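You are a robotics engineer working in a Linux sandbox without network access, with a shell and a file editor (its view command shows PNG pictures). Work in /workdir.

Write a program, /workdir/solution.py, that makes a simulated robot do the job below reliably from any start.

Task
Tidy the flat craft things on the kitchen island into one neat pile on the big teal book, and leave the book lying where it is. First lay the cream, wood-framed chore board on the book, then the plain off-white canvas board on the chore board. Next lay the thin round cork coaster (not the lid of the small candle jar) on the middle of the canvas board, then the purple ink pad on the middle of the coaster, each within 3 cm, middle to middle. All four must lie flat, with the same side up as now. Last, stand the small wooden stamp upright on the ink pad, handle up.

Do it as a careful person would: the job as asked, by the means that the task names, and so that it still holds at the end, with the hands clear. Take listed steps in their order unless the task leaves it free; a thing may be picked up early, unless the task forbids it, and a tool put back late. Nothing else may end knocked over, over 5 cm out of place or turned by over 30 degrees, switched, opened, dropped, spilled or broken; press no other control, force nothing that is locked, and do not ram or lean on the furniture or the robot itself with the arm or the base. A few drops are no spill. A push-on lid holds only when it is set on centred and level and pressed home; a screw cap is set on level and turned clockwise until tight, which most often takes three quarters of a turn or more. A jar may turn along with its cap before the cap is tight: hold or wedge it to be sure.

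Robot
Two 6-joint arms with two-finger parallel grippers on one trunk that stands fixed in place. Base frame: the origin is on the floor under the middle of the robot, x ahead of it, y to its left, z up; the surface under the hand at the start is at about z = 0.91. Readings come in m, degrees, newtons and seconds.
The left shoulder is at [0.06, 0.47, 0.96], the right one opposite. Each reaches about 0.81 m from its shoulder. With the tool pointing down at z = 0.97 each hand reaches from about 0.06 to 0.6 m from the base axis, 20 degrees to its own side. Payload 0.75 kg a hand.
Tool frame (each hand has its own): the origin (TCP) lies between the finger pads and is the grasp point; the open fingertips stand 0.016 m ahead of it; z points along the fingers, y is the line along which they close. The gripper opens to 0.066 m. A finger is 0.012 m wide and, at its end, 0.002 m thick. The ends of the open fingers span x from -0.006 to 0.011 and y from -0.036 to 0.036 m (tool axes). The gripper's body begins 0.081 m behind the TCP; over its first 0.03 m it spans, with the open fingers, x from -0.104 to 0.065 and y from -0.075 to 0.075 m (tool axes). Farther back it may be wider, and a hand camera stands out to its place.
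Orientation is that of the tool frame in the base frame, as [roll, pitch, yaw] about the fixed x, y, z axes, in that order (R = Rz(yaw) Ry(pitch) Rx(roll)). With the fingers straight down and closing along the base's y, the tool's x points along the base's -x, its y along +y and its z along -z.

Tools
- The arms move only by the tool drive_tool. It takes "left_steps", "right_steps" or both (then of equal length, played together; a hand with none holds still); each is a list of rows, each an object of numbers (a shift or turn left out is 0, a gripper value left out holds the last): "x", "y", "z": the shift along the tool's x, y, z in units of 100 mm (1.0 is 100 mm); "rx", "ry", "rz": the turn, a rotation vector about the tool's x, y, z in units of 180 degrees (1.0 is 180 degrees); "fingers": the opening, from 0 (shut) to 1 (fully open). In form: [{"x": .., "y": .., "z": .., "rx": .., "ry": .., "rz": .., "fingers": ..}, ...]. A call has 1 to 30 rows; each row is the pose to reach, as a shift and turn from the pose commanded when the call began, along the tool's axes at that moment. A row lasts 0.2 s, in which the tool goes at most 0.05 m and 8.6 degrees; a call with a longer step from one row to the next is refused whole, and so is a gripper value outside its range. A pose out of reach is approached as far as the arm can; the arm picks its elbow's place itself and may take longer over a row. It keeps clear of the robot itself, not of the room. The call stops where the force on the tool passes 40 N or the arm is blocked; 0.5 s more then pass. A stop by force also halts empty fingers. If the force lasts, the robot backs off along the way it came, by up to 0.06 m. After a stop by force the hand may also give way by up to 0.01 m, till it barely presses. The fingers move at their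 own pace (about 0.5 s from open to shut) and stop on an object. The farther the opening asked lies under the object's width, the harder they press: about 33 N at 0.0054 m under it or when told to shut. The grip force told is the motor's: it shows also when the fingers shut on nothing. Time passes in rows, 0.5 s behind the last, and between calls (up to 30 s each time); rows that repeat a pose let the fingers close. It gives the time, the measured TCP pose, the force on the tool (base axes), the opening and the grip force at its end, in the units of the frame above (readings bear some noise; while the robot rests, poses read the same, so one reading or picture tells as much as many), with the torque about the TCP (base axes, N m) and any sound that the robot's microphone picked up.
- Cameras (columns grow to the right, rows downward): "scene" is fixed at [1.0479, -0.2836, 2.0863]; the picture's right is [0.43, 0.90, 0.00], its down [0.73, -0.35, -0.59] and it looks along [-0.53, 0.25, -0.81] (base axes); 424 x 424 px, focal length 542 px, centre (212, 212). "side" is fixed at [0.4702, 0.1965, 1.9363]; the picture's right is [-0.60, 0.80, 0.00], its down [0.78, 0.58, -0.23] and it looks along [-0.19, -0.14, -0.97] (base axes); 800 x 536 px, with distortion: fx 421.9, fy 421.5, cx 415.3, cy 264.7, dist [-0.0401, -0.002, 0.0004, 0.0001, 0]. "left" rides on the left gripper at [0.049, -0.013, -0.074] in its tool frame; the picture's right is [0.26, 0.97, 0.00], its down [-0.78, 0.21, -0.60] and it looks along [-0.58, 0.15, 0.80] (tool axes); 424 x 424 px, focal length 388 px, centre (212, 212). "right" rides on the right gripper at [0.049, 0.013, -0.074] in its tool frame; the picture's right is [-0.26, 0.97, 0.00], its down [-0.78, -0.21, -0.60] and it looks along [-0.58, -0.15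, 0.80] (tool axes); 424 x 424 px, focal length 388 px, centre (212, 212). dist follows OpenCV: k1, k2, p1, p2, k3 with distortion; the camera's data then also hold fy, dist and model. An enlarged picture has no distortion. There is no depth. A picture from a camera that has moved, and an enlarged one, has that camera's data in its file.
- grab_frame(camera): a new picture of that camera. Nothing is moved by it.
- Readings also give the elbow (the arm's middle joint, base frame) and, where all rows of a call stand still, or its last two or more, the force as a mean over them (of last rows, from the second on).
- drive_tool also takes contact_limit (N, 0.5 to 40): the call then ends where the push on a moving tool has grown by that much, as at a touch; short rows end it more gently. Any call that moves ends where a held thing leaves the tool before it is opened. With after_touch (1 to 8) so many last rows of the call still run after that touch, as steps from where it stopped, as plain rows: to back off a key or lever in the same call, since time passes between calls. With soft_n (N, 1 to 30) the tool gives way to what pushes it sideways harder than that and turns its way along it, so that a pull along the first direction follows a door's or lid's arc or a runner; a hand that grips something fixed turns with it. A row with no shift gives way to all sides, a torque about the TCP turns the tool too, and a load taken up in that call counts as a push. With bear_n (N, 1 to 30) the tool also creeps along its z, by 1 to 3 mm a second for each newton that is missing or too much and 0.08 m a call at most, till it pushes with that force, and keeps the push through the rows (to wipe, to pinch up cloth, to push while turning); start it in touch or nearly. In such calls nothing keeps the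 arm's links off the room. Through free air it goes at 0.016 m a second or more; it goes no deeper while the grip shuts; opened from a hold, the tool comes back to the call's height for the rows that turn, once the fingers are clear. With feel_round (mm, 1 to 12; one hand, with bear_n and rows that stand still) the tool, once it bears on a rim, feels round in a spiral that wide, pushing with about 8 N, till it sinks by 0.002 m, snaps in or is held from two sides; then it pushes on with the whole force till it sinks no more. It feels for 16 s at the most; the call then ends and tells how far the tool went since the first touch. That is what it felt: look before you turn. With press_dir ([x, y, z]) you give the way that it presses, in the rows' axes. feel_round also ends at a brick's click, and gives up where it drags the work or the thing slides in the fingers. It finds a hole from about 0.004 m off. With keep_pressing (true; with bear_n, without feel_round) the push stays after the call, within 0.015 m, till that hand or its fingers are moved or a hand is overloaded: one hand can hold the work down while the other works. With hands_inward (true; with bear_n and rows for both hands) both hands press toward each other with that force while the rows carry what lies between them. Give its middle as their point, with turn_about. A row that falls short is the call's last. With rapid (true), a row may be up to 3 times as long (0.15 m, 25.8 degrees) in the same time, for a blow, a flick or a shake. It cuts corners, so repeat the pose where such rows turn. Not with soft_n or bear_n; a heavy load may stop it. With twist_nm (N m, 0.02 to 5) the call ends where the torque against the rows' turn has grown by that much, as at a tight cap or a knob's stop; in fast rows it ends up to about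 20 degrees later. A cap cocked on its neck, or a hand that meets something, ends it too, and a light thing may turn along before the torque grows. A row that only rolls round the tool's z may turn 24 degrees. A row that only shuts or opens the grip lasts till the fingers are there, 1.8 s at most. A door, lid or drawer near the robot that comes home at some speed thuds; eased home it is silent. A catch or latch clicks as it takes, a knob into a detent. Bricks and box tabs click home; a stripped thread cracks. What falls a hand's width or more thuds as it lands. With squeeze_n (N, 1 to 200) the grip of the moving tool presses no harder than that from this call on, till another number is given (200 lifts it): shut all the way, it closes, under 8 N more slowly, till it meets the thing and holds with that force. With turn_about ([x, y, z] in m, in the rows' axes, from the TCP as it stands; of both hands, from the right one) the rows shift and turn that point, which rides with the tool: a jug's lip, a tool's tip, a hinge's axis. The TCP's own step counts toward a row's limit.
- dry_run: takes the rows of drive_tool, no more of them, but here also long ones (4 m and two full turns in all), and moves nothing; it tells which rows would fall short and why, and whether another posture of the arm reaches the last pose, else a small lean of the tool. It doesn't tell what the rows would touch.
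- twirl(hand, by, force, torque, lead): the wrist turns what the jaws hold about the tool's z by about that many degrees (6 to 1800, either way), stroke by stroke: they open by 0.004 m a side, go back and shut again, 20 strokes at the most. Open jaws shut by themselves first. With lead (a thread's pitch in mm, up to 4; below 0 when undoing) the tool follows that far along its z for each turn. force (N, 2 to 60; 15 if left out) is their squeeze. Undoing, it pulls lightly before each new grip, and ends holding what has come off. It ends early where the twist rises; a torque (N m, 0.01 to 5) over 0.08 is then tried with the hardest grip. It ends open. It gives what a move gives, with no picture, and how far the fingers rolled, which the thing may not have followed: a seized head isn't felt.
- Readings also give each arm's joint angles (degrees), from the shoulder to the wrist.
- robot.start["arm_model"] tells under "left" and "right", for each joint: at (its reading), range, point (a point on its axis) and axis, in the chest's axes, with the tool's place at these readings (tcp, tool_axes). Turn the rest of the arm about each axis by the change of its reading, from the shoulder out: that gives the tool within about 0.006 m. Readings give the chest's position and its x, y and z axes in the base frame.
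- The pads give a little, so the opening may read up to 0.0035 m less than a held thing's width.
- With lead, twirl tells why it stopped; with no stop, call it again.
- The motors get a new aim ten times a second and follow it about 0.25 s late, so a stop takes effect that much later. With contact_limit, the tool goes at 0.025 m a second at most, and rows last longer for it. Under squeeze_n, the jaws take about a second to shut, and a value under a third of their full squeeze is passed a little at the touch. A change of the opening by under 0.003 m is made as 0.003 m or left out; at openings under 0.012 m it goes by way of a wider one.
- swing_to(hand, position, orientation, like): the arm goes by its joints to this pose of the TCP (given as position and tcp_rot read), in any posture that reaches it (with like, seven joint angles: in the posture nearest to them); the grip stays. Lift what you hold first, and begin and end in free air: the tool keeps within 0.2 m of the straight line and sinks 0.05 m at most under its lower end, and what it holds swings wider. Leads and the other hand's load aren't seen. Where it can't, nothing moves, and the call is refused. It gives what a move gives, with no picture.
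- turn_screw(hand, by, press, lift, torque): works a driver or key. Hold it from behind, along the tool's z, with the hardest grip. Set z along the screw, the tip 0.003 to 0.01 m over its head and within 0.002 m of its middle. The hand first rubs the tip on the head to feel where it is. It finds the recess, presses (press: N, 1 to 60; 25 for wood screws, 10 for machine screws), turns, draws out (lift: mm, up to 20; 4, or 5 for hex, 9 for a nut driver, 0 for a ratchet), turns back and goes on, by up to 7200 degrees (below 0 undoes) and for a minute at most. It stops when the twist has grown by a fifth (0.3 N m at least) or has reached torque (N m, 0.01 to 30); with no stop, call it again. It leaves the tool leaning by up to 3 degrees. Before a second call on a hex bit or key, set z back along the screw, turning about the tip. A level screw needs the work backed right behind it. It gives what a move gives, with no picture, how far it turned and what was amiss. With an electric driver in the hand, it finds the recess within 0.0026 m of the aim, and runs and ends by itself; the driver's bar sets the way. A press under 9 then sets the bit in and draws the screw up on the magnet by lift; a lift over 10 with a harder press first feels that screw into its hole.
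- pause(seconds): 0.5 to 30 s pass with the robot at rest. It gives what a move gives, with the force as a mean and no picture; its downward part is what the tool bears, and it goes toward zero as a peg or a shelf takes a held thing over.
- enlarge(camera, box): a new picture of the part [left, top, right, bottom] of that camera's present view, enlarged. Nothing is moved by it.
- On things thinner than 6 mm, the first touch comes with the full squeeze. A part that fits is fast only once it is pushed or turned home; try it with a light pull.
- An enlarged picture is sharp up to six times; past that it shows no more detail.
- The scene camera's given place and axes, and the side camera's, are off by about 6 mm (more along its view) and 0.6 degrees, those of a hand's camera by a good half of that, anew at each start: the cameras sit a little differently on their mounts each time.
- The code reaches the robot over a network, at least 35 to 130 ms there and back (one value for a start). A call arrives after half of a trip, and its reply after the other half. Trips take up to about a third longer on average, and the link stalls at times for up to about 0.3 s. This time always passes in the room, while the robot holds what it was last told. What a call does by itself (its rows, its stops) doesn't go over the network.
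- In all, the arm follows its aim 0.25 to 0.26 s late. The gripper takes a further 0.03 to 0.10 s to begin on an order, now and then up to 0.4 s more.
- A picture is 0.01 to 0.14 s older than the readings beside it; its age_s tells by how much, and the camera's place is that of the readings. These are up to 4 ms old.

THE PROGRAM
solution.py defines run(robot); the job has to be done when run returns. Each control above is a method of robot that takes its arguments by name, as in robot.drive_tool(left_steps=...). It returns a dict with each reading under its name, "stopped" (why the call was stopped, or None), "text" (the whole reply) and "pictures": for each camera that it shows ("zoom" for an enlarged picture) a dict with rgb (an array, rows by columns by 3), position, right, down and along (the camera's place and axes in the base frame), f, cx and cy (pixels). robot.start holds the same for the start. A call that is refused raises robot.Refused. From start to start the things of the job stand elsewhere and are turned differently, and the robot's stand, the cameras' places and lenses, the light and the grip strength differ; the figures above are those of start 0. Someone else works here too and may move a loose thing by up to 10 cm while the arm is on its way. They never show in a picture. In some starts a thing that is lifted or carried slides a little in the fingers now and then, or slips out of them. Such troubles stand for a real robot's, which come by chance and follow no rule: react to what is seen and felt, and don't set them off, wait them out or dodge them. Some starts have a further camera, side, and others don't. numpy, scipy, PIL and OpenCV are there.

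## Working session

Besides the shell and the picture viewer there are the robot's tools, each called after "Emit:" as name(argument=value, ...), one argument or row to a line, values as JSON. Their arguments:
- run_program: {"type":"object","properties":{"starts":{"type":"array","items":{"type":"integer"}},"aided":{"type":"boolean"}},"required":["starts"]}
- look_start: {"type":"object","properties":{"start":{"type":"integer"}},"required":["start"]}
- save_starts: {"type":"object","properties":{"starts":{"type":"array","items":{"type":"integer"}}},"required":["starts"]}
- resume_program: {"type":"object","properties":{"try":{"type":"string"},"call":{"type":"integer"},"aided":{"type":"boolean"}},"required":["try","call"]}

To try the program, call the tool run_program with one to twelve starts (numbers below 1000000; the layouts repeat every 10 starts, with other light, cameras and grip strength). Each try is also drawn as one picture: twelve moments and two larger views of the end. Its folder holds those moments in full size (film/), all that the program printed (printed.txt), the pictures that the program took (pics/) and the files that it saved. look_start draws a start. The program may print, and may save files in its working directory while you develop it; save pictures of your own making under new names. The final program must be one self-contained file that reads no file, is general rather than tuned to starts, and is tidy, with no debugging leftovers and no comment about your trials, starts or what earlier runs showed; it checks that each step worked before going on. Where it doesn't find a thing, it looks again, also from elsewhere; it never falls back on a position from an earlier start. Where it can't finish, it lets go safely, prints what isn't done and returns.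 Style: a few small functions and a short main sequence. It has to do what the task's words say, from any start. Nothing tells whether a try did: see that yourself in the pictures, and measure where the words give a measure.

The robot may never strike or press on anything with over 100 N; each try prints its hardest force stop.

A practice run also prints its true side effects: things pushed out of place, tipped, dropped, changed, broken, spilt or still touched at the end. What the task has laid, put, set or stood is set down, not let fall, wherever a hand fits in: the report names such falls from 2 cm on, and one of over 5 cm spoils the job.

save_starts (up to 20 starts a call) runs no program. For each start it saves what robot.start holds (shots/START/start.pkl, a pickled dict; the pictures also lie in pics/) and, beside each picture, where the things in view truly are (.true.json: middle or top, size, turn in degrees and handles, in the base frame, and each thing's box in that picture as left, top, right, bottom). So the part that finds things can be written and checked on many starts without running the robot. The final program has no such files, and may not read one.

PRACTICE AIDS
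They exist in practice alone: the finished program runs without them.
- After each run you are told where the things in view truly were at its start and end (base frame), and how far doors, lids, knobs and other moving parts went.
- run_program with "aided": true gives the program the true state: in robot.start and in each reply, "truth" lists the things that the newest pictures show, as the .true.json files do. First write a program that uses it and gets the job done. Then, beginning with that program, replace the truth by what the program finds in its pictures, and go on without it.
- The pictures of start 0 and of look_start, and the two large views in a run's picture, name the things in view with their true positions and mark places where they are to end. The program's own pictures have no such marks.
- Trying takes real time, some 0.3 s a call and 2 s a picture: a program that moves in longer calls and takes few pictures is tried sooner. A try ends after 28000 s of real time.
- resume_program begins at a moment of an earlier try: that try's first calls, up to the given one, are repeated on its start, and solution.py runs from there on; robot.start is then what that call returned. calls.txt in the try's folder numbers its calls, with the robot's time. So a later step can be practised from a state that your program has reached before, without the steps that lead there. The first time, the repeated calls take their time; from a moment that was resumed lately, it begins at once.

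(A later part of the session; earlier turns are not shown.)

```bash
cd /workdir; cat dev/p6_act.py; echo ------; cat dev/aid2.py; echo -----; cat dev/wrap.py; echo ----; cat dev/lib.py
```

```text
# ---------------------------------------------------------------- moving things

def still_there(bench, thing):
    """The thing as seen now, with the hand about to touch it."""
    seen = bench.look(thing.name)
    if apart(seen.centre, thing.centre) > 0.008:
        raise Trouble(f"the {thing.name} has moved")
    return seen


def shove(bench, slide):
    """Set the fingers to the thing and slide it along, in strokes that are checked by eye."""
    arm = slide.arm
    arm.travel(slide.start, slide.opening)
    thing = still_there(bench, slide.thing)
    arm.move(slide.tool_on(thing, slide.off), step=0.012)
    arm.settle(0.002)
    arm.move(slide.tool_on(thing, slide.off * [1, 1, 0]), slide.tool_on(thing), step=0.006)
    dev(arm, 'pressed')
    for _ in range(4):
        if (slide.place[:2] - thing.centre[:2]) @ slide.forward[:2] < 0.002:
            break
        lead = (arm.true_pose(arm.goal) - slide.tool_on(thing))[:3, 3] * [1, 1, 0]
        stroke = [slide.tool_on(station, lead) for station in stations(thing, slide.place, slide.supports)[1:]]
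        if np.linalg.norm(lead) > max(0.025, 0.6 * thing.half[1]) or stroke[-1][0, 3] < bench.edge + 0.012:
            raise Trouble(f"the {thing.name} doesn't follow the fingers")
        arm.move(*stroke)
        dev(arm, 'slid')
        bench.things[thing.name] = thing.lying(slide.place, slide.supports)
        thing = bench.look(thing.name)
        note('      now', thing.centre, round(math.degrees(thing.yaw)))
    arm.move(shifted(arm.tool, slide.off / 2), shifted(arm.tool, slide.off / 2 + 0.02 * UP), step=0.012)


def take(bench, carry):
    """Close the fingers on the thing and lift it."""
    arm = carry.arm
    arm.travel(carry.start, carry.opening)
    arm.settle(0.003)
    dev(arm, 'ready', True)
    off = (still_there(bench, carry.thing).centre - carry.thing.centre) * [1, 1, 0]
    *way, grasp = (shifted(frame, off) for frame in carry.approach)
    arm.move(*way, shifted(grasp, -0.008 * grasp[:3, 2]), step=0.012)
    arm.settle()
    arm.move(grasp, step=0.006)
    arm.settle(tries=2)
    dev(arm, 'at grasp', True)
    miss = (np.linalg.inv(grasp) @ arm.tool)[:3, 3]
    carry.held = shifted(carry.held, -miss * [1, 0, 1])
    arm.grip(0)
    dev(arm, 'gripped')
    if arm.width < 0.0012:
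        raise Trouble(f"missed the {carry.thing.name}")


def bring(bench, carry):
    """Carry the thing over the goal and see how it now sits in the fingers."""
    arm, name = carry.arm, carry.thing.name
    path = carry.path()
    arm.move(path[0], step=0.012)
    dev(arm, 'lifted', True)
    arm.move(*path[1:], step=0.02)
    arm.settle()
    dev(arm, 'hover', True)
    if arm.width < 0.0012:
        raise Trouble(f"the {name} slipped out")
    bench.things[name] = carry.thing.at(arm.tool @ carry.held)
    seen = bench.look(name, held=True)
    note('   held off', seen.centre - (arm.tool @ carry.held)[:3, 3])


def set_down(bench, carry):
    arm = carry.arm
    landed, *away = carry.release()
    arm.move(shifted(landed, 0.005 * UP), step=0.008)
    arm.settle()
    arm.move(landed, step=0.006)
    arm.settle(tries=1)
    dev(arm, 'landed', True)
    arm.grip(carry.loose)
    dev(arm, 'opened')
    for frame in away:
        arm.move(frame, step=0.012, opening=(min(OPEN, arm.width + 0.005), OPEN))
        arm.settle(0.003, tries=1)
        dev(arm, 'away')
    bench.things[carry.thing.name] = carry.thing.at(pose(carry.goal, rot_z(carry.thing.yaw + carry.twist)))


def run(robot):
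    bench = Bench(robot)
    setup(bench)
    for below, name in zip(PILE, PILE[1:]):
        for attempt in range(6):
            for arm in bench.arms:
                arm.park()
            base, thing = bench.look(below), bench.look(name)
            goal = np.r_[base.centre[:2], base.top + thing.half[2]]
            note('STATE', name, thing.centre - goal, round(math.degrees(wrap(thing.yaw - base.yaw, math.pi))))
            if apart(thing.centre, goal) < 0.012 and abs(thing.centre[2] - goal[2]) < 0.003:
                break
            move = next_move(bench, thing, goal)
            if move is None:
                return print('no move', name)
            try:
                if isinstance(move, Slide):
                    note(type(move).__name__, move.arm.side, np.array(move.place[:2]), move.opening, move.axes[:, 2])
                    shove(bench, move)
                else:
                    note('CARRY', move.arm.side, np.degrees([move.yaw, move.twist, move.dip]))
                    take(bench, move)
                    bring(bench, move)
                    set_down(bench, move)
            except Trouble as trouble:
                print(trouble)
                move.arm.grip(OPEN) if not isinstance(move, Slide) else None
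        else:
            return print('failed', name)
    print('done')
------
R=math.radians
CUR=['book']
def look(self,name,held=False):
    t=self.things[name]; CUR[0]=name
    self.zoom(t.centre,t.half.max()*1.25+0.05); self.things[name]=tthing(self.robot.truth,name); return self.things[name]
Bench.look=look
def dev(a,tag,pic=False):
    r=a.robot; F=r.last.get(a.side+'_ft_force')
    if pic: r.grab_frame(camera=a.side)
    if pic or tag=='away': _B.zoom(a.tool[:3,3],0.12)
    o=r.truth[NAMES[CUR[0]]]
    note('  ',tag.ljust(8),'tip',apply(a.tool,[0,0,TIP]),'miss',(a.tool-a.true_pose(a.goal))[:3,3],'F',F,'w',a.width,*((o['centre'],o['yaw'],o['tilt'],o['foot_top_z']) if pic or tag=='away' else ()))
def setup(b):
    global _B; _B=b; robot=b.robot
    for a in b.arms: a.park()
    robot.grab_frame(camera='scene')
    C=np.array([[0.45,0.22,0.91],[0.45,-0.2,0.91],[0.7,0.15,0.91]]); Z=[b.zoom(P,0.24) for P in C]
    b.things={n:tthing(robot.truth,n) for n in NAMES if NAMES[n] in robot.truth}; b.edge=b.things['book'].centre[0]-0.155
    F=[speckles(z,[t.outline(0.015) for t in b.things.values()]) for z in Z]
    own=[np.argmin([np.linalg.norm(f[0]-P,axis=1) for P in C],axis=0)==k for k,f in enumerate(F)]
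    chart=tuple(np.concatenate([f[i][o] for f,o in zip(F,own)]) for i in(0,1))
    S=[]
    for a in b.arms:
        m=-a.inward
        for x,y,z,yaw,dip,roll in((0.5,0.22,1.08,-20,80,0),(0.42,0.3,1.1,-60,85,50),(0.38,0.25,1.12,0,40,90),(0.48,0.1,1.12,-50,45,80)):
            T=pose([x,y*m,z],tool_axes(R(yaw*m),R(dip),R(roll*m)))
            a.travel(min(a.postures(T),key=lambda q:np.abs(q-a.q).sum())); a.read(robot.pause(seconds=0.5))
            v=View(robot.grab_frame(camera=a.side)['pictures'][a.side]); mm=match_speckles(v,chart,0.09)
            if mm: S.append((a,a.q,v,*mm))
            else: note('no match',a.side)
        a.park()
    b.correction=calibrate(Z[0],b.arms,S)
    for a in b.arms: note(a.side,np.degrees(a.offset).round(2),a.mount[:3,3],np.degrees(turn_of(a.mount[:3,:3])))
    note('scene',np.degrees(turn_of(b.correction[:3,:3])),b.correction[:3,3])
-----

# ======== dev wrapper
import pickle as _pk, traceback as _tb, time as _time, os as _os
class _Stop(BaseException): pass
class _Rec:
    def __init__(s,robot):
        s._r=robot; s.start=robot.start; s.Refused=robot.Refused; s.log=[]; s.truth={}; s.old=[]; s.opts={}
        if robot.start.get('time_s',0)>0 or 'arm_model' not in robot.start:
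            d,n,*o=open('/workdir/dev/replay.txt').read().split()
            s.start,old=_pk.load(open(f'/workdir/runs/{d}/log.pkl','rb')); s.old=old[:int(n)]; s.opts=dict(x.split('=') for x in o)
        s._t(s.start)
    def _t(s,r):
        for o in r.get('truth',[]) or []: s.truth[o['name']]=o
    def __getattr__(s,name):
        f=getattr(s._r,name)
        def g(**k):
            if len(s.log)<len(s.old):
                n,_,r=s.old[len(s.log)]
                assert n==name,('replay differs',len(s.log),n,name)
                if 'refused' in r: s.log.append((name,k,r)); raise s.Refused(r['refused'])
            else:
                try: r=f(**k)
                except s.Refused as e: s.log.append((name,k,{'refused':str(e)})); note('REFUSED',name,str(e)[:200]); raise
            s._t(r)
            if 'time_s' in r: s.last=r
            if r.get('sound'): note('SOUND',r['sound'])
            s.log.append((name,k,{a:b for a,b in r.items() if a!='text'})); return r
        return g
_LINES=[]
def note(*a):
    _LINES.append(f'[{len(_REC.log)}] '+' '.join(str(np.round(x,4).tolist()) if isinstance(x,(np.ndarray,float)) else str(x) for x in a))
    if _REC.opts.get('until') and len(_REC.log)>len(_REC.old) and _REC.opts['until']==a[0]: raise _Stop
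_print=print
def print(*a): note('PRINT',*a); _print(*[str(x)[:150] for x in a])
_run=run
def run(robot):
    global _REC
    _REC=_Rec(robot); t=_time.time()
    try: _run(_REC)
    except _Stop: pass
    except Exception: note(_tb.format_exc()); _print(_tb.format_exc()[-300:])
    note('real',round(_time.time()-t),'cpu',round(_time.process_time()))
    open('notes.txt','w').write('\n'.join(_LINES)+'\n')
    if _REC.old: _print('\n'.join(l[:200] for l in _LINES if int(l[1:l.index(']')])>len(_REC.old))[-2500:])
    _pk.dump((_REC.start,_REC.log),open('log.pkl','wb'))
----
import os,re,glob,pickle
_P=[p for p in os.environ.get('PARTS','p1_core p2_calib p3_things aid').split()]
exec('\n'.join(open(f'/workdir/dev/{p}.py').read() for p in _P))
def scene_corr(d):
    l=[x for x in open(d+'/notes.txt') if '] scene ' in x][0]; a,b=[eval(x) for x in re.findall(r'\[[^\]]*,[^\]]*\]',l)]
    return nudged(np.eye(4),np.r_[np.radians(a),b])
def frames(d,cam='zoom'):
    s,log=pickle.load(open(d+'/log.pkl','rb')); T={o['name']:o for o in s.get('truth',[])}
    for i,(n,k,r) in enumerate(log):
        for o in r.get('truth') or []: T[o['name']]=o
        if cam in (r.get('pictures') or {}): yield i,r['pictures'][cam],dict(T),{o['name'] for o in r.get('truth') or []}
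```

```bash
cd /workdir; cat build.sh; echo ---; echo ---; cat dev/aid.py; echo ---; cat dev/t_plan.py; echo ---; cat dev/t_see.py; echo ---; cat dev/t_glob.py; echo ---; cat dev/show.py; echo ---; cat dev/summ.py; cat dev/sheet.py; ls runs runs/007* shots | head -80; nproc; free -g
```

```text
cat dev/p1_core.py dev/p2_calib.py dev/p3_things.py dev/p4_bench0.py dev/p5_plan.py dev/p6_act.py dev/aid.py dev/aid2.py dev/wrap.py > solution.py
---
---

# ======== dev aid
NAMES={'book':'first atlas book','chore board':'chore board','canvas board':'canvas board','coaster':'cork coaster','ink pad':'ink pad','stamp':'chore stamp','candle':'cork candle lid'}
def tthing(truth,n):
    o=truth[NAMES[n]]; yaw=math.radians(o['yaw']+(90 if n=='chore board' else 0)); c=list(o['centre'])
    if n=='candle': c[2]=0.944
    return Thing(n,pose(c,rot_z(math.radians(1) if n=='book' else yaw)))
---
import sys,time; sys.path.insert(0,'/workdir'); sys.path.insert(0,'/workdir/dev')
import common, solution as S, numpy as np
class Rb: pass
for i in range(10):
    r=Rb(); r.start=common.load(i); tr=common.truth(i); b=S.Bench(r)
    b.things=T={n:S.tthing(tr,n) for n in S.NAMES}; book=T['book']; b.edge=book.centre[0]-0.155; sup=book
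    for n in S.PILE[1:]:
        goal=np.r_[book.centre[:2],sup.top+T[n].half[2]]
        for k in range(4):
            t=T[n]; t0=time.time(); p=S.next_move(b,t,goal)
            if isinstance(p,S.Slide):
                print(i,n.ljust(12),p.arm.side,type(p).__name__,(np.array(p.place[:2])-t.centre[:2]).round(3),round(p.opening,3),'dip',round(np.degrees(np.arcsin(-p.axes[2,2]))),round(time.time()-t0,1)); T[n]=t.lying(p.place,[]); continue
            if p: print(i,n.ljust(12),p.arm.side,'phi',round(np.degrees(S.wrap(t.yaw,np.pi))),'in',round(p.thing.centre[0]-b.edge,3),'yaw,twist,dip',np.degrees([p.yaw,p.twist,p.dip]).round(),p.clearance,'askew',round(np.degrees(S.wrap(t.yaw+p.twist-book.yaw,np.pi))),np.degrees(p.start).round(),round(time.time()-t0,1))
            else: print(i,n,'NONE',time.time()-t0)
            break
        sup=T[n]=t.at(S.pose(goal))
---
import os; os.environ['PARTS']='p1_core p2_calib p3_things p4_see aid'
exec(open('/workdir/dev/lib.py').read())
import sys,time
np.set_printoptions(precision=1,suppress=True,linewidth=200)
rng=np.random.default_rng(0); OUT=[]
for d in sys.argv[2:]:
    C=scene_corr(d); F=list(frames(d)); G=granite_tint([View(f[1],C) for f in F[:3]])
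    for i,p,T,vis in F[::int(sys.argv[1])]:
        v=View(p,C); v.granite=G
        th={n:tthing(T,n) for n in NAMES if NAMES[n] in T}
        for n,t in th.items():
            if NAMES[n] not in vis: continue
            u=v.project(t.outline())
            if u.min()<0 or u.max()>424: continue
            o=T[NAMES[n]]; sup=[th[k] for k in PILE[:PILE.index(n)]] if n in PILE else []
            if n!='candle' and (o['tilt']>1 or abs(t.lying(t.centre,sup).centre[2]-t.centre[2])>.002): continue
            cov=[k for k in PILE[PILE.index(n)+1:] if th[k].gap(t)<0] if n in PILE else []
            if n=='chore board' and cov: continue
            g=t.lying(t.centre+np.r_[rng.uniform(-.06,.06,2),0],[],t.yaw+rng.uniform(-.25,.25))
            s,f=locate(v,g,0.11,18,sup)
            m=np.zeros((424,424),np.uint8); cv2.fillConvexPoly(m,cv2.convexHull(np.int32(v.project(np.concatenate(f.parts())))),1); m=cv2.dilate(m,np.ones((15,15)))
            v2=View(dict(p,rgb=p['rgb']*(1-m[...,None])),C); v2.granite=G; s2=locate(v2,g,0.11,90,sup)[0]
            OUT.append((d,i,n,s,(f.centre-t.centre)*1000,0 if t.round else math.degrees(wrap(f.yaw-t.yaw,math.pi)),len(cov),t.centre[2]-t.half[2]>TOP+.01,f.frame,s2))
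pickle.dump(OUT,open('/tmp/see.pkl','wb'))
for n in NAMES:
  for up in (False,True):
    O=[o for o in OUT if o[2]==n and o[7]==up]
    if not O: continue
    E=np.array([np.r_[o[4],o[5]] for o in O]); bad=np.linalg.norm(E[:,:3],axis=1)>10
    print(n.ljust(13),int(up),len(O),'bad',bad.sum(),'score',np.percentile([o[3]*100 for o in O],[0,10,50]),'false',np.percentile([o[9]*100 for o in O],[50,90,100]),'mean',E[~bad].mean(0),'sd',E[~bad].std(0),[(o[0][-2:],o[1],round(o[3],2)) for o,b in zip(O,bad) if b][:6])
---
import os; os.environ['PARTS']='p1_core p2_calib p3_things p4_see aid'
exec(open('/workdir/dev/lib.py').read())
np.set_printoptions(precision=0,suppress=True,linewidth=200)
sys_=__import__('sys'); sys_.path.insert(0,'/workdir/dev'); import common
R={n:[] for n in NAMES}
def cases():
    for i in range(20): yield i,common.load(i)['pictures']['scene'],common.truth(i)
for i,p,T in cases():
    v=View(p); v.granite=granite_tint([v]); out=[]
    for n in NAMES:
        if NAMES[n] not in T: continue
        t=tthing(T,n); g=t.lying((0.5,0.03),[]); im=likeness(v,n)
        turns=range(-90,90,6)
        s,f=match(v,im,g,0.5,turns,0.003,np.minimum)
        m=np.zeros((424,424),np.uint8); cv2.fillConvexPoly(m,cv2.convexHull(np.int32(v.project(np.concatenate(t.parts())))),1); m=cv2.dilate(m,np.ones((15,15)))
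        s2,f2=match(v,np.where(m,-1,im),g,0.5,turns,0.003,np.minimum)
        R[n].append((s,s2)); out.append(f'{n[:5]} {s*100:.0f}/{s2*100:.0f}'+('' if apart(f.centre,t.centre)<.035 else ' BAD'+str(f.centre[:2]*100)))
    print(i,*out)
---
import os; os.environ['PARTS']='p1_core p2_calib p3_things p4_see aid'
exec(open('/workdir/dev/lib.py').read())
import sys
OUT=pickle.load(open('/tmp/see.pkl','rb')); sel=[o for o in OUT if eval(sys.argv[1])][:int(sys.argv[2]) if len(sys.argv)>2 else 5]; ims=[]
for o in sel:
    d=o[0]; C=scene_corr(d); F=list(frames(d)); G=granite_tint([View(f[1],C) for f in F[:3]])
    i,p,T,_=[f for f in F if f[0]==o[1]][0]; v=View(p,C); v.granite=G; im=p['rgb'].copy(); L=np.repeat(np.uint8(127+127*likeness(v,o[2]))[...,None],3,-1)
    for t,c in((tthing(T,o[2]),(0,255,0)),(Thing(o[2],o[8]),(255,0,0))):
        for part in t.parts():
            for I in(im,L): cv2.polylines(I,[cv2.convexHull(np.int32(v.project(part)))],True,c,1)
    cv2.putText(im,f'{d[-7:]} {i} {o[3]:.2f}',(5,20),0,.6,(255,255,0)); ims.append(cv2.resize(np.vstack([im,L]),None,fx=.75,fy=.75,interpolation=cv2.INTER_AREA))
cv2.imwrite('/tmp/s.png',np.hstack(ims)[...,::-1])
---
import pickle, json, sys, numpy as np
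from PIL import Image
for i in range(20):
    s=pickle.load(open(f'shots/{i}/start.pkl','rb'))
    t=json.load(open(f'shots/{i}/pics/000_scene.true.json'))
    print('==',i, list(s['pictures']), s['left_position'], s['right_position'], s['chest position'], s['pictures']['scene']['position'], s['pictures']['scene']['f'], s['pictures']['scene']['rgb'].shape, s['arm_model']['left']['point'][1], s['arm_model']['right']['point'][1])
    for o in t['things']:
        print('   ',o['name'].ljust(18),o.get('centre'),o.get('size'),o.get('yaw'),o.get('tilt'),o.get('foot_top_z'))
ims=[]
for k in (0,10):
    W=Image.new('RGB',(424*4,424*3))
    for i in range(10):
        s=pickle.load(open(f'shots/{i+k}/start.pkl','rb'))
        W.paste(Image.fromarray(s['pictures']['scene']['rgb']),(424*(i%4),424*(i//4)))
    W.save(f'dev/scenes{k}.png')
import sys, glob
from PIL import Image, ImageDraw
out=sys.argv[1]; cols=int(sys.argv[2]); sz=int(sys.argv[3]); fs=sys.argv[4:]
W=Image.new('RGB',(sz*cols,sz*((len(fs)+cols-1)//cols)))
for i,f in enumerate(fs):
    im=Image.open(f).convert('RGB'); im.thumbnail((sz,sz)); im=im.point(lambda v:255*(v/255)**0.8)
    ImageDraw.Draw(im).text((3,3),f.split('/')[-1][:-4],fill=(255,255,0)); W.paste(im,(sz*(i%cols),sz*(i//cols)))
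W.save(out)
runs:
002_start0
003_start0
003_start3
003_start8
004_start3
004_start9
005_start1
005_start2
005_start6
005_start9
006_start1
006_start3
006_start6
006_start9
007_start10
007_start11
007_start12
007_start14
007_start15
007_start16
007_start17
007_start18
008_start12
009_start12
010_start12

runs/007_start10:
calls.txt
film
film.png
log.pkl
notes.txt
pics
printed.txt
solution.py

runs/007_start11:
calls.txt
film
film.png
log.pkl
notes.txt
pics
printed.txt
solution.py

runs/007_start12:
calls.txt
film
film.png
log.pkl
notes.txt
pics
printed.txt
solution.py

runs/007_start14:
calls.txt
film
film.png
log.pkl
notes.txt
pics
printed.txt
solution.py

runs/007_start15:
calls.txt
film
film.png
log.pkl
notes.txt
pics
printed.txt
solution.py

runs/007_start16:
calls.txt
film
2
               total        used        free      shared  buff/cache   available
Mem:               3           0           3           0           0           3
Swap:              0           0           0
```

View /workdir/start0/pics/000_scene.png

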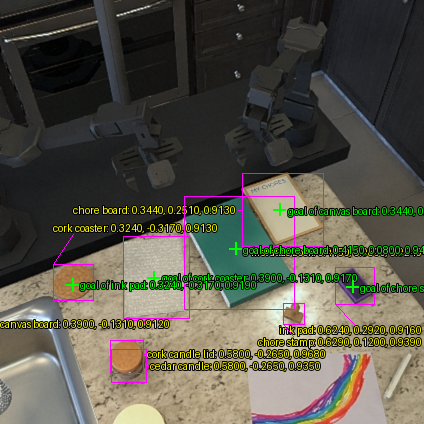

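```bash
cd /workdir; cut -c1-210 runs/007_start10/notes.txt | head -120; cat dev/exp5.py; cat dev/exp4.py; cat dev/common.py
```

```text
[32] left [-0.86, 0.08, -0.26, 0.85, 2.71, 0.72] [0.0002, -0.0, -0.0024] [-0.0615, -0.1157, -0.0965]
[32] right [1.44, -0.08, 0.15, -2.03, -1.08, 0.42] [-0.0021, -0.0017, -0.0005] [-0.1394, -0.0128, 0.0225]
[32] scene [-0.5564, -0.6178, 0.2231] [0.0046, -0.0037, 0.0022]
[36] STATE chore board [-0.071, 0.171, -0.028] -3
[36] Push left [0.3228, 0.2588] 0.0421 [0.0, -0.0, -1.0]
[41]    pressed  tip [0.4537, 0.2148, 0.9096] miss [0.0025, 0.0004, 0.0006] F [17.8, -10.6, 2.4] w 0.042
[42]    slid     tip [0.4325, 0.223, 0.9101] miss [0.0024, 0.0008, 0.0011] F [16.7, -9.2, 3.0] w 0.042
[43]       now [0.33, 0.257, 0.913] 177
[44]    slid     tip [0.4252, 0.225, 0.9102] miss [0.0024, 0.0011, 0.0012] F [16.7, -9.6, 2.4] w 0.042
[45]       now [0.323, 0.258, 0.913] 177
[50] STATE chore board [-0.093, 0.178, -0.028] -4
[50] CARRY left [10.0, 4.0, 8.0]
[54]    ready    tip [0.2052, 0.2378, 0.9408] miss [-0.0009, 0.0003, -0.0022] F [2.1, 1.5, 3.9] w 0.03 [0.322, 0.258, 0.913] 87.0 0 [0.91, 0.916]
[61]    at grasp tip [0.2528, 0.2457, 0.9128] miss [0.0004, -0.0001, -0.0001] F [0.6, 9.4, 4.9] w 0.03 [0.322, 0.258, 0.913] 87.0 0 [0.91, 0.916]
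[62]    gripped  tip [0.2532, 0.2458, 0.9148] miss [0.0008, 0.0, 0.0017] F [-2.3, 7.8, 8.9] w 0.0084
[65]    lifted   tip [0.2537, 0.2453, 0.9817] miss [-0.0006, -0.0005, -0.0009] F [0.5, 2.6, -11.5] w 0.0051 [0.323, 0.258, 0.973] 87.0 8 [0.954, 0.991]
[69]    hover    tip [0.3488, 0.0626, 0.9823] miss [0.0006, -0.0007, -0.0003] F [-2.3, 15.8, 1.5] w 0.0051 [0.415, 0.079, 0.973] 91.0 8 [0.954, 0.993]
[70]    held off [-0.0012, -0.0007, 0.0005]
[74]    landed   tip [0.3486, 0.064, 0.9666] miss [0.0004, 0.0008, 0.0001] F [-1.5, -4.7, 4.6] w 0.0051 [0.415, 0.08, 0.957] 91.0 8 [0.938, 0.976]
[75]    opened   tip [0.3486, 0.064, 0.9658] miss [0.0004, 0.0008, -0.0007] F [-2.5, 5.9, 4.2] w 0.0132
[77]    away     tip [0.3611, 0.0658, 0.9598] miss [0.0, -0.0006, -0.0003] F [-2.2, 2.0, -8.8] w 0.0657 [0.429, 0.081, 0.948] 93.0 4 [0.938, 0.958]
[79]    away     tip [0.3163, 0.0562, 0.9584] miss [-0.0021, 0.0005, -0.0017] F [5.2, -18.9, -0.7] w 0.0657 [0.431, 0.08, 0.941] 93.0 0 [0.938, 0.944]
[81]    away     tip [0.3085, 0.052, 0.9905] miss [-0.0002, -0.0013, 0.0005] F [0.9, 2.4, -8.2] w 0.0657 [0.431, 0.08, 0.941] 93.0 0 [0.938, 0.944]
[85] STATE chore board [0.016, 0.0, -0.0] 2
[85] Push left [0.415, 0.08] 0.04 [0.4994, 0.025, -0.866]
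[88] PRINT the chore board has moved
[92] STATE chore board [-0.034, -0.014, -0.0] 2
[92] Push left [0.415, 0.08] 0.0427 [-0.0, -0.0, -1.0]
[97]    pressed  tip [0.2749, 0.0244, 0.9397] miss [0.0004, -0.0008, -0.0003] F [-8.5, 18.8, -4.9] w 0.0426
[98]    slid     tip [0.3081, 0.0385, 0.9414] miss [-0.0004, -0.0006, 0.0014] F [-10.1, 17.2, -4.6] w 0.0426
[99]       now [0.42, 0.073, 0.941] -177
[104] STATE chore board [0.005, -0.007, -0.0] 2
[106] STATE canvas board [-0.03, -0.204, -0.034] -21
[106] Push right [0.3265, -0.1282] 0.0415 [0.0, -0.0, -1.0]
[112]    pressed  tip [0.5094, -0.1404, 0.9094] miss [0.0022, -0.0021, 0.0004] F [31.6, 19.1, 6.6] w 0.042
[113]    slid     tip [0.447, -0.1363, 0.9096] miss [0.0034, -0.0008, 0.0006] F [22.0, 16.1, 4.4] w 0.042
[114]       now [0.335, -0.119, 0.912] 161
[115]    slid     tip [0.4378, -0.1445, 0.9094] miss [0.0026, 0.0002, 0.0004] F [19.8, 17.8, 2.5] w 0.0417
[116]       now [0.328, -0.12, 0.912] 161
[121] STATE canvas board [-0.093, -0.193, -0.034] -22
[121] CARRY right [-10.0, 20.0, 8.0]
[125]    ready    tip [0.2073, -0.0987, 0.9426] miss [-0.0003, 0.0002, 0.0006] F [0.5, -0.8, 4.9] w 0.03 [0.327, -0.12, 0.912] 161.0 0 [0.91, 0.914]
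[133]    at grasp tip [0.2538, -0.108, 0.9122] miss [0.0002, -0.0009, 0.0002] F [0.6, -14.9, 4.7] w 0.03 [0.327, -0.12, 0.912] 161.0 0 [0.91, 0.914]
[134]    gripped  tip [0.2542, -0.1077, 0.9154] miss [0.0005, -0.0006, 0.0032] F [-1.1, -13.0, 7.3] w 0.0054
[137]    lifted   tip [0.2549, -0.1067, 0.9854] miss [-0.0004, 0.0016, -0.003] F [0.3, -1.9, -10.3] w 0.003 [0.328, -0.118, 0.976] 161.0 8 [0.958, 0.994]
[141]    hover    tip [0.3498, 0.0594, 0.9884] miss [0.0012, -0.0002, 0.0001] F [-6.7, -19.9, 1.4] w 0.003 [0.424, 0.072, 0.978] -179.0 9 [0.959, 0.997]
[142]    held off [0.002, -0.001, 0.0004]
[148]    landed   tip [0.3484, 0.0598, 0.9719] miss [-0.0002, 0.0003, -0.0005] F [-1.9, -20.0, 2.4] w 0.003 [0.423, 0.072, 0.962] -179.0 8 [0.943, 0.98]
[149]    opened   tip [0.3484, 0.0598, 0.9719] miss [-0.0002, 0.0003, -0.0005] F [-1.4, -11.3, 2.6] w 0.0129
[152]    away     tip [0.3605, 0.0623, 0.9651] miss [-0.0008, 0.0005, -0.0009] F [-9.6, -25.7, -3.5] w 0.0657 [0.432, 0.073, 0.954] -179.0 5 [0.942, 0.966]
[154]    away     tip [0.3178, 0.055, 0.9634] miss [-0.0004, 0.0008, -0.0027] F [8.5, 29.4, 2.6] w 0.0657 [0.431, 0.072, 0.946] -178.0 0 [0.944, 0.948]
[157]    away     tip [0.3082, 0.0528, 0.997] miss [-0.0001, 0.0004, 0.0009] F [0.4, -1.6, -9.3] w 0.0657 [0.431, 0.072, 0.946] -178.0 0 [0.944, 0.948]
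[161] STATE canvas board [0.013, 0.0, 0.0] -1
[161] Push left [0.418, 0.072] 0.04 [0.4998, 0.0125, -0.866]
[167]    pressed  tip [0.5445, 0.0722, 0.9496] miss [0.0, -0.0001, -0.0019] F [22.2, -23.5, 3.9] w 0.0396
[168]    slid     tip [0.5331, 0.0717, 0.951] miss [0.0015, -0.0005, -0.0005] F [21.0, -22.7, 4.3] w 0.0396
[169]       now [0.422, 0.075, 0.946] -180
[170]    slid     tip [0.5273, 0.0713, 0.95] miss [-0.0002, 0.002, -0.0015] F [20.2, -22.7, 3.8] w 0.0396
[171]       now [0.416, 0.074, 0.946] -180
[176] STATE canvas board [-0.002, 0.002, 0.0] -3
[178] STATE coaster [-0.092, -0.391, -0.038] -85
[178] Push right [0.281, -0.0733] 0.04 [0.0, -0.0, -1.0]
[184]    pressed  tip [0.3363, -0.3727, 0.9124] miss [0.0031, -0.0044, 0.0034] F [-13.4, -10.2, 4.4] w 0.0393
[185]    slid     tip [0.2907, -0.1242, 0.9101] miss [0.0006, 0.0003, 0.0011] F [-8.7, -13.8, -3.5] w 0.0396
[186]       now [0.284, -0.074, 0.913] -81
[191] STATE coaster [-0.132, -0.148, -0.038] -81
[191] CARRY right [0.0, 15.0, 26.0]
[195]    ready    tip [0.2198, -0.0739, 0.9435] miss [-0.0012, -0.0, 0.0005] F [0.9, -2.1, 4.9] w 0.0297 [0.284, -0.074, 0.913] -81.0 0 [0.91, 0.916]
[202]    at grasp tip [0.2551, -0.0738, 0.9131] miss [0.0001, 0.0002, -0.0] F [-0.1, -7.2, 2.4] w 0.0297 [0.284, -0.074, 0.913] -81.0 0 [0.91, 0.916]
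[203]    gripped  tip [0.2556, -0.0723, 0.9153] miss [0.0005, 0.0016, 0.0021] F [0.5, -6.3, 5.0] w 0.0063
[206]    lifted   tip [0.2606, -0.0726, 0.9986] miss [-0.001, 0.0011, -0.0024] F [-1.4, 0.3, -8.6] w 0.0048 [0.287, -0.074, 0.987] -82.0 26 [0.961, 1.014]
[210]    hover    tip [0.3951, 0.0685, 1.0013] miss [0.0008, 0.0001, 0.0003] F [-7.6, -22.8, -1.8] w 0.0048 [0.422, 0.072, 0.99] -67.0 26 [0.963, 1.017]
[211]    held off [0.0018, -0.003, 0.0015]
[220]    landed   tip [0.3925, 0.0684, 0.9873] miss [-0.0018, -0.0, 0.0023] F [-7.1, -19.9, -1.9] w 0.0048 [0.419, 0.072, 0.976] -67.0 26 [0.949, 1.004]
[221]    opened   tip [0.3925, 0.0684, 0.9873] miss [-0.0018, -0.0, 0.0023] F [-1.1, -5.2, -1.3] w 0.0129
[223]    away     tip [0.4069, 0.0718, 0.9722] miss [-0.0006, -0.0002, 0.0021] F [-14.8, -29.4, -7.0] w 0.066 [0.423, 0.073, 0.958] -66.0 9 [0.947, 0.97]
[226]    away     tip [0.3701, 0.0632, 0.9707] miss [-0.0022, 0.0007, 0.0006] F [-0.9, -6.5, -8.1] w 0.066 [0.403, 0.067, 0.951] -67.0 0 [0.948, 0.954]
[229]    away     tip [0.3625, 0.0599, 1.0043] miss [-0.0001, -0.0001, 0.0042] F [0.2, -3.9, -8.5] w 0.066 [0.403, 0.067, 0.951] -67.0 0 [0.948, 0.954]
[233] STATE coaster [0.008, -0.001, 0.0] -66
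[235] STATE ink pad [0.221, 0.225, -0.044] 72
[235] CARRY left [5.0, -4.0, 65.0]
[240]    ready    tip [0.614, 0.2899, 0.9539] miss [0.0006, -0.001, -0.0004] F [3.0, -2.0, 4.7] w 0.0657 [0.624, 0.292, 0.916] 5.0 0 [0.91, 0.922]
[247]    at grasp tip [0.6237, 0.2911, 0.9151] miss [-0.0003, -0.0008, -0.0015] F [14.1, -5.7, -0.7] w 0.0657 [0.624, 0.29, 0.916] 4.0 0 [0.91, 0.922]
[248]    gripped  tip [0.6237, 0.2911, 0.9151] miss [-0.0003, -0.0008, -0.0015] F [10.8, -5.3, -0.2] w 0.0549
[251]    lifted   tip [0.6225, 0.2916, 0.9731] miss [-0.0011, -0.0003, -0.002] F [-2.0, -0.3, -9.7] w 0.0549 [0.623, 0.286, 0.974] 4.0 0 [0.967, 0.98]
[254]    hover    tip [0.4023, 0.0672, 0.9759] miss [-0.0004, 0.0001, 0.0007] F [-5.2, 9.4, -2.7] w 0.0549 [0.401, 0.065, 0.977] 0.0 1 [0.971, 0.983]
[255]    held off [-0.0016, -0.0022, 0.0003]
[259]    landed   tip [0.4025, 0.0661, 0.9584] miss [-0.0002, -0.0008, -0.0008] F [3.9, -7.1, 8.6] w 0.0549 [0.401, 0.063, 0.96] 0.0 1 [0.954, 0.967]
[260]    opened   tip [0.4026, 0.0667, 0.9579] miss [-0.0001, -0.0003, -0.0012] F [-1.3, 1.6, 3.3] w 0.066
[262]    away     tip [0.3915, 0.0666, 0.9959] miss [-0.0006, -0.0002, -0.0009] F [0.1, 1.9, -8.7] w 0.066 [0.401, 0.063, 0.96] -1.0 0 [0.954, 0.966]
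[266] STATE ink pad [-0.002, -0.003, 0.0] 66
[268] STATE stamp [0.228, 0.057, -0.056] 41
[268] CARRY left [-31.5918, 0.0, 50.0]
[273]    ready    tip [0.6221, 0.1227, 0.9837] miss [0.0003, -0.0016, 0.0012] F [19.2, -12.7, 1.7] w 0.066 [0.629, 0.12, 0.939] -140.0 0 [0.91, 0.968]
[281]    at grasp tip [0.6357, 0.1155, 0.9474] miss [0.0001, -0.0006, -0.0009] F [4.4, -1.8, 4.5] w 0.066 [0.629, 0.12, 0.939] -140.0 0 [0.91, 0.968]
[282]    gripped  tip [0.6351, 0.1158, 0.9464] miss [-0.0004, -0.0003, -0.0019] F [-14.6, 9.7, 0.0] w 0.0177
[285]    lifted   tip [0.6357, 0.1151, 1.0209] miss [-0.0003, -0.0007, 0.0015] F [-24.5, 16.3, -8.4] w 0.0177 [0.628, 0.118, 1.015] -140.0 2 [0.985, 1.044]
[289]    hover    tip [0.407, 0.0598, 1.0194] miss [-0.0008, 0.001, 0.0001] F [0.9, 2.0, -9.5] w 0.0177 [0.398, 0.065, 1.013] -140.0 2 [0.984, 1.043]
[290]    held off [-0.002, 0.0009, 0.0019]
[296]    landed   tip [0.4073, 0.0583, 1.0034] miss [-0.0006, -0.0004, -0.0] F [2.8, -2.6, 6.3] w 0.0177 [0.399, 0.064, 0.996] -140.0 2 [0.966, 1.025]
[297]    opened   tip [0.4071, 0.0591, 1.0011] miss [-0.0008, 0.0003, -0.0023] F [-4.0, 7.9, -0.2] w 0.0654
[299]    away     tip [0.3932, 0.0662, 1.0398] miss [-0.001, -0.001, 0.0023] F [1.0, -0.5, -8.2] w 0.0654 [0.4, 0.064, 0.995] -140.0 0 [0.966, 1.024]
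[303] STATE stamp [-0.001, 0.001, 0.0] 41
[303] PRINT done
[303] real 752 cpu 8

def set_down(bench, carry):
    arm = carry.arm
    landed, *away = carry.release()
    arm.move(shifted(landed, 0.005 * UP), step=0.008)
    arm.settle()
    arm.move(landed, step=0.006)
    arm.settle(tries=1)
    dev(arm, 'landed', True)
    arm.grip(carry.loose)
    up=np.sign(landed[2,1]); T=arm.true_pose(arm.goal)
    def show(tag):
        bench.zoom(arm.tool[:3,3],0.12); arm.robot.grab_frame(camera=arm.side); o=arm.robot.truth['chore board']
        note(tag,'lowtip',apply(arm.tool,[0,-up*arm.width/2,TIP]),arm.width,o['centre'],o['yaw'],o['tilt'],o['foot_top_z'])
    show('open')
    arm.robot.pause(seconds=6); show('waited')
    T=shifted(T,T[:3,1]*up*(OPEN-carry.loose)/2)
    arm.move(T,step=0.004,opening=(carry.loose+0.004,OPEN)); show('spread')
    loc=np.array([0,-up*OPEN/2,TIP-0.032]); piv=apply(T,loc)
    for dip in (20,26,32,38,44,50,55):
        ax=tool_axes(carry.yaw+carry.twist,R(dip),carry.roll)
        p=piv.copy(); p[2]=min(piv[2],0.938+0.005+0.032*math.sin(R(dip))+0.012*(55-dip)/35)
        arm.move(pose(p-ax@loc,ax),step=0.012); show(str(dip))
    note('STATE')
import pickle, math, numpy as np
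from scipy.spatial.transform import Rotation as Ro
def mat(r):
    T=np.eye(4); T[:3,3]=np.array([r['x'],r['y'],r['z']])/10; T[:3,:3]=Ro.from_rotvec(np.array([r['rx'],r['ry'],r['rz']])*math.pi).as_matrix(); return T
def row(T,f):
    d=dict(zip(('x','y','z','rx','ry','rz'),np.r_[T[:3,3]*10,Ro.from_matrix(T[:3,:3]).as_rotvec()/math.pi].tolist())); d['fingers']=f; return d
def run(robot):
    s,log=pickle.load(open('/workdir/runs/007_start12/log.pkl','rb'))
    rows=log[74][1]['left_steps']; base=np.eye(4)
    for i in range(0,15,3):
        part=rows[i:i+3]
        r=robot.drive_tool(left_steps=[row(np.linalg.inv(base)@mat(x),x['fingers']) for x in part]); base=mat(part[-1])
        z=robot.enlarge(camera='scene',box=[150,140,330,320]); robot.grab_frame(camera='left')
        o=[o for o in z['truth'] if o['name']=='chore board'][0]
        print(i,r['left_position'],r['left_grip_width'],r['left_grasp_force'],o['centre'],o['tilt'],r.get('sound'))
import pickle, json, numpy as np, cv2
from PIL import Image
def load(i): return pickle.load(open(f'/workdir/shots/{i}/start.pkl','rb'))
def truth(i):
    t=json.load(open(f'/workdir/shots/{i}/pics/000_side.true.json'))['things']+json.load(open(f'/workdir/shots/{i}/pics/000_scene.true.json'))['things']
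    return {o['name']:o for o in t}
def project(p,P):
    P=np.asarray(P,float)-p['position']
    x=P@p['right']; y=P@p['down']; z=P@p['along']
    x=x/z; y=y/z
    if 'dist' in p:
        k1,k2,p1,p2,k3=p['dist']; r2=x*x+y*y
        k=1+k1*r2+k2*r2*r2+k3*r2**3
        x,y=x*k+2*p1*x*y+p2*(r2+2*x*x), y*k+p1*(r2+2*y*y)+2*p2*x*y
    return np.stack([p['f']*x+p['cx'],p.get('fy',p['f'])*y+p['cy']],-1)
def ortho(p,z,x0=0.0,x1=0.8,y0=-0.65,y1=0.65,res=0.001):
    xs=np.arange(x1,x0,-res); ys=np.arange(y1,y0,-res)
    X,Y=np.meshgrid(xs,ys,indexing='ij')
    uv=project(p,np.stack([X,Y,np.full_like(X,z)],-1)).astype(np.float32)-0.5
    return cv2.remap(p['rgb'],uv[...,0],uv[...,1],cv2.INTER_CUBIC)
def grid(im,x0=0.0,x1=0.8,y0=-0.65,y1=0.65,res=0.001):
    im=im.copy()
    for x in np.arange(np.ceil(x0*10)/10,x1,0.1):
        r=int((x1-x)/res); cv2.line(im,(0,r),(im.shape[1],r),(0,255,255),1); cv2.putText(im,f'{x:.1f}',(2,r-2),0,0.5,(0,255,255))
    for y in np.arange(np.ceil(y0*10)/10,y1,0.1):
        c=int((y1-y)/res); cv2.line(im,(c,0),(c,im.shape[0]),(0,255,255),1); cv2.putText(im,f'{y:.1f}',(c+2,12),0,0.5,(0,255,255))
    return im
```

```bash
cd /workdir; for d in runs/007*; do echo == $d; grep -E "PRINT|REFUSED|SOUND|real|CARRY|Push|Drag" $d/notes.txt | cut -c1-130; done; tail -30 runs/010_start12/notes.txt | cut -c1-220
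```

```text
== runs/007_start10
[36] Push left [0.3228, 0.2588] 0.0421 [0.0, -0.0, -1.0]
[50] CARRY left [10.0, 4.0, 8.0]
[85] Push left [0.415, 0.08] 0.04 [0.4994, 0.025, -0.866]
[88] PRINT the chore board has moved
[92] Push left [0.415, 0.08] 0.0427 [-0.0, -0.0, -1.0]
[106] Push right [0.3265, -0.1282] 0.0415 [0.0, -0.0, -1.0]
[121] CARRY right [-10.0, 20.0, 8.0]
[161] Push left [0.418, 0.072] 0.04 [0.4998, 0.0125, -0.866]
[178] Push right [0.281, -0.0733] 0.04 [0.0, -0.0, -1.0]
[191] CARRY right [0.0, 15.0, 26.0]
[235] CARRY left [5.0, -4.0, 65.0]
[268] CARRY left [-31.5918, 0.0, 50.0]
[303] PRINT done
[303] real 752 cpu 8
== runs/007_start11
[36] Push left [0.3129, 0.2556] 0.0488 [0.0, -0.0, -1.0]
[50] CARRY left [30.0, -40.0, 8.0]
[84] Push left [0.415, 0.03] 0.041 [0.4992, -0.0281, -0.866]
[101] Push right [0.328, -0.1512] 0.0427 [0.0, 0.0, -1.0]
[116] CARRY right [0.0, 0.0, 8.0]
[151] Push right [0.281, -0.1233] 0.04 [0.0, -0.0, -1.0]
[164] CARRY right [0.0, 0.0, 26.0]
[204] Drag left [0.44, 0.266] 0.0 [0.4715, -0.1664, -0.866]
[221] CARRY left [18.0, -17.0, 65.0]
[251] CARRY left [-28.5639, 0.0, 65.0]
[283] PRINT done
[283] real 716 cpu 10
== runs/007_start12
[36] Push left [0.2913, 0.2889] 0.0402 [0.0, 0.0, -1.0]
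[49] CARRY left [20.0, -91.0, 14.0]
[84] Drag right [0.3208, -0.1034] 0.0 [0.0, 0.0, -1.0]
[98] CARRY right [10.0, -5.0, 14.0]
[136] Push left [0.415, 0.082] 0.04 [0.4996, 0.0208, -0.866]
[150] PRINT no move chore board
[150] real 437 cpu 6
== runs/007_start14
[36] Push left [0.3099, 0.3056] 0.0519 [0.0, -0.0, -1.0]
[54] CARRY left [30.0, -64.0, 14.0]
[90] Push right [0.415, 0.08] 0.0566 [-0.0, 0.5, -0.866]
[110] Push right [0.2895, -0.1333] 0.0443 [0.0, 0.0, -1.0]
[124] CARRY left [-10.0, -25.0, 8.0]
[165] Push right [0.421, 0.08] 0.0512 [-0.0, 0.5, -0.866]
[186] Push right [0.421, 0.08] 0.0512 [-0.0, 0.5, -0.866]
[206] Push right [0.421, 0.08] 0.0512 [-0.0, 0.5, -0.866]
[225] Push right [0.421, 0.08] 0.0512 [-0.0, 0.5, -0.866]
[241] PRINT failed canvas board
[241] real 571 cpu 8
== runs/007_start15
[36] Push left [0.3167, 0.3014] 0.0512 [0.0, -0.0, -1.0]
[54] CARRY left [40.0, -72.0, 14.0]
[94] Push left [0.415, 0.08] 0.0404 [-0.0, 0.0, -1.0]
[110] Push right [0.3286, -0.1099] 0.0404 [0.0, -0.0, -1.0]
[124] CARRY right [0.0, 8.0, 8.0]
[160] Push left [0.402, 0.08] 0.0404 [0.5, -0.0019, -0.866]
[178] Push right [0.281, -0.0733] 0.04 [0.0, -0.0, -1.0]
[192] CARRY right [0.0, 15.0, 20.0]
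[234] CARRY left [-13.0, 14.0, 65.0]
[273] CARRY left [-26.1701, 0.0, 55.0]
[307] PRINT done
[307] real 812 cpu 9
== runs/007_start16
[36] Push left [0.3036, 0.3341] 0.0538 [0.0, 0.0, -1.0]
[50] CARRY left [30.0, 13.0, 14.0]
[85] Push left [0.415, 0.13] 0.0443 [0.0, 0.0, -1.0]
[103] Push right [0.328, -0.0512] 0.0435 [0.0, 0.0, -1.0]
[118] CARRY left [0.0, 0.0, 8.0]
[160] Push right [0.281, -0.0233] 0.04 [0.0, -0.0, -1.0]
[176] CARRY left [0.0, 0.0, 26.0]
[212] CARRY left [18.0, -17.0, 65.0]
[251] CARRY left [-29.0555, 0.0, 65.0]
[283] PRINT done
[283] real 685 cpu 8
== runs/007_start17
[36] Push left [0.371, 0.3021] 0.0424 [0.0, 0.0, -1.0]
[53] CARRY left [10.0, -38.0, 14.0]
[86] Push left [0.465, 0.08] 0.04 [0.706, -0.0388, -0.7071]
[103] Push right [0.3803, -0.1196] 0.0402 [0.2529, -0.055, -0.9659]
[121] CARRY right [0.0, 13.0, 8.0]
[160] Push left [0.461, 0.079] 0.04 [0.7066, 0.0265, -0.7071]
[178] Push right [0.331, -0.0733] 0.04 [0.0, -0.0, -1.0]
[191] CARRY right [0.0, 75.0, 14.0]
[231] CARRY left [310.0, -39.0, 65.0]
[268] CARRY left [-17.0653, 0.0, 50.0]
[309] PRINT done
[309] real 813 cpu 8
== runs/007_start18
[36] Push left [0.3074, 0.3067] 0.0447 [0.0, -0.0, -1.0]
[46] PRINT the chore board doesn't follow the fingers
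[50] CARRY left [30.0, -60.0, 14.0]
[84] Push right [0.415, 0.08] 0.0512 [-0.0138, 0.4998, -0.866]
[106] Push right [0.3271, -0.0993] 0.0404 [0.0, -0.0, -1.0]
[120] CARRY right [0.0, 3.0, 8.0]
[160] Push right [0.281, -0.0733] 0.04 [0.0, -0.0, -1.0]
[176] CARRY right [0.0, 15.0, 26.0]
[218] CARRY left [-38.0, 39.0, 65.0]
[232] PRINT missed the ink pad
[237] CARRY left [-38.0, 39.0, 65.0]
[250] PRINT missed the ink pad
[255] CARRY left [-39.0, 40.0, 65.0]
[269] PRINT missed the ink pad
[274] CARRY left [-41.0, 42.0, 60.0]
[288] PRINT missed the ink pad
[293] PRINT no move ink pad
[293] real 773 cpu 28
[32] left [0.59, 0.09, -0.03, -1.24, -0.34, 1.4] [0.0012, 0.0005, 0.0002] [0.0546, 0.1557, 0.087]
[32] right [-0.49, -0.2, 0.6, 1.15, -0.42, -1.26] [0.0002, 0.0038, -0.0063] [-0.0347, 0.0401, 0.0134]
[32] scene [-0.2033, -0.0449, -0.4206] [0.0034, 0.0023, -0.0108]
[36] STATE chore board [-0.051, 0.205, -0.028] -88
[36] Push left [0.2913, 0.2889] 0.0402 [0.0, 0.0, -1.0]
[42]    pressed  tip [0.4444, 0.2827, 0.9092] miss [0.0014, 0.001, 0.0002] F [18.1, -6.0, 0.5] w 0.04
[43]    slid     tip [0.3735, 0.2868, 0.9098] miss [0.003, 0.0013, 0.0008] F [14.8, -5.6, 2.0] w 0.04
[44]       now [0.292, 0.286, 0.913] 92
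[49] STATE chore board [-0.123, 0.206, -0.028] -89
[49] CARRY left [20.0, -91.0, 14.0]
[54]    ready    tip [0.2093, 0.2563, 0.9429] miss [0.0005, 0.0006, -0.0002] F [-0.2, 10.1, 4.5] w 0.03 [0.292, 0.286, 0.913] 2.0 0 [0.91, 0.916]
[60]    at grasp tip [0.2522, 0.2725, 0.9125] miss [-0.0, 0.0009, -0.0005] F [-1.7, -5.8, -3.7] w 0.03 [0.292, 0.286, 0.913] 2.0 0 [0.91, 0.916]
[61]    gripped  tip [0.2534, 0.2725, 0.9157] miss [0.001, 0.001, 0.0025] F [-2.0, -10.7, 0.0] w 0.0072
[64]    lifted   tip [0.2558, 0.2734, 0.9898] miss [0.0003, -0.0004, -0.001] F [-0.6, -0.9, -10.4] w 0.0052 [0.296, 0.287, 0.98] 2.0 14 [0.954, 1.006]
[68]    hover    tip [0.4035, 0.1163, 0.9907] miss [0.0002, -0.0004, -0.0001] F [-10.8, 4.2, 1.3] w 0.0052 [0.416, 0.077, 0.981] -89.0 14 [0.954, 1.007]
[69]    held off [0.0002, -0.0005, 0.0003]
[73]    landed   tip [0.4038, 0.118, 0.9746] miss [0.0005, 0.0013, -0.0003] F [0.7, -0.3, 6.9] w 0.0052 [0.416, 0.079, 0.964] -89.0 14 [0.938, 0.99]
[76] open lowtip [0.4025, 0.1195, 0.9676] 0.0133 [0.415, 0.079, 0.96] -89.0 16 [0.938, 0.981]
[79] waited lowtip [0.4025, 0.1195, 0.9676] 0.0133 [0.415, 0.079, 0.96] -89.0 16 [0.938, 0.981]
[82] spread lowtip [0.4038, 0.1173, 0.9685] 0.0658 [0.417, 0.076, 0.96] -90.0 16 [0.938, 0.981]
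[85] 20 lowtip [0.4039, 0.1184, 0.9568] 0.0658 [0.417, 0.076, 0.954] -89.0 11 [0.938, 0.97]
[88] 26 lowtip [0.4027, 0.1192, 0.9533] 0.0658 [0.417, 0.075, 0.954] -89.0 11 [0.938, 0.97]
[91] 32 lowtip [0.4028, 0.1213, 0.9514] 0.0658 [0.417, 0.075, 0.955] -89.0 11 [0.938, 0.971]
[94] 38 lowtip [0.4006, 0.1222, 0.9512] 0.0658 [0.417, 0.073, 0.955] -89.0 12 [0.938, 0.972]
[97] 44 lowtip [0.4006, 0.1247, 0.9492] 0.0658 [0.417, 0.072, 0.954] -88.0 11 [0.938, 0.97]
[100] 50 lowtip [0.3995, 0.1272, 0.9459] 0.0658 [0.422, 0.048, 0.941] -93.0 0 [0.938, 0.944]
[103] 55 lowtip [0.3989, 0.1298, 0.9452] 0.0658 [0.422, 0.048, 0.941] -93.0 0 [0.938, 0.944]
[103] STATE
[103] real 65 cpu 5
```

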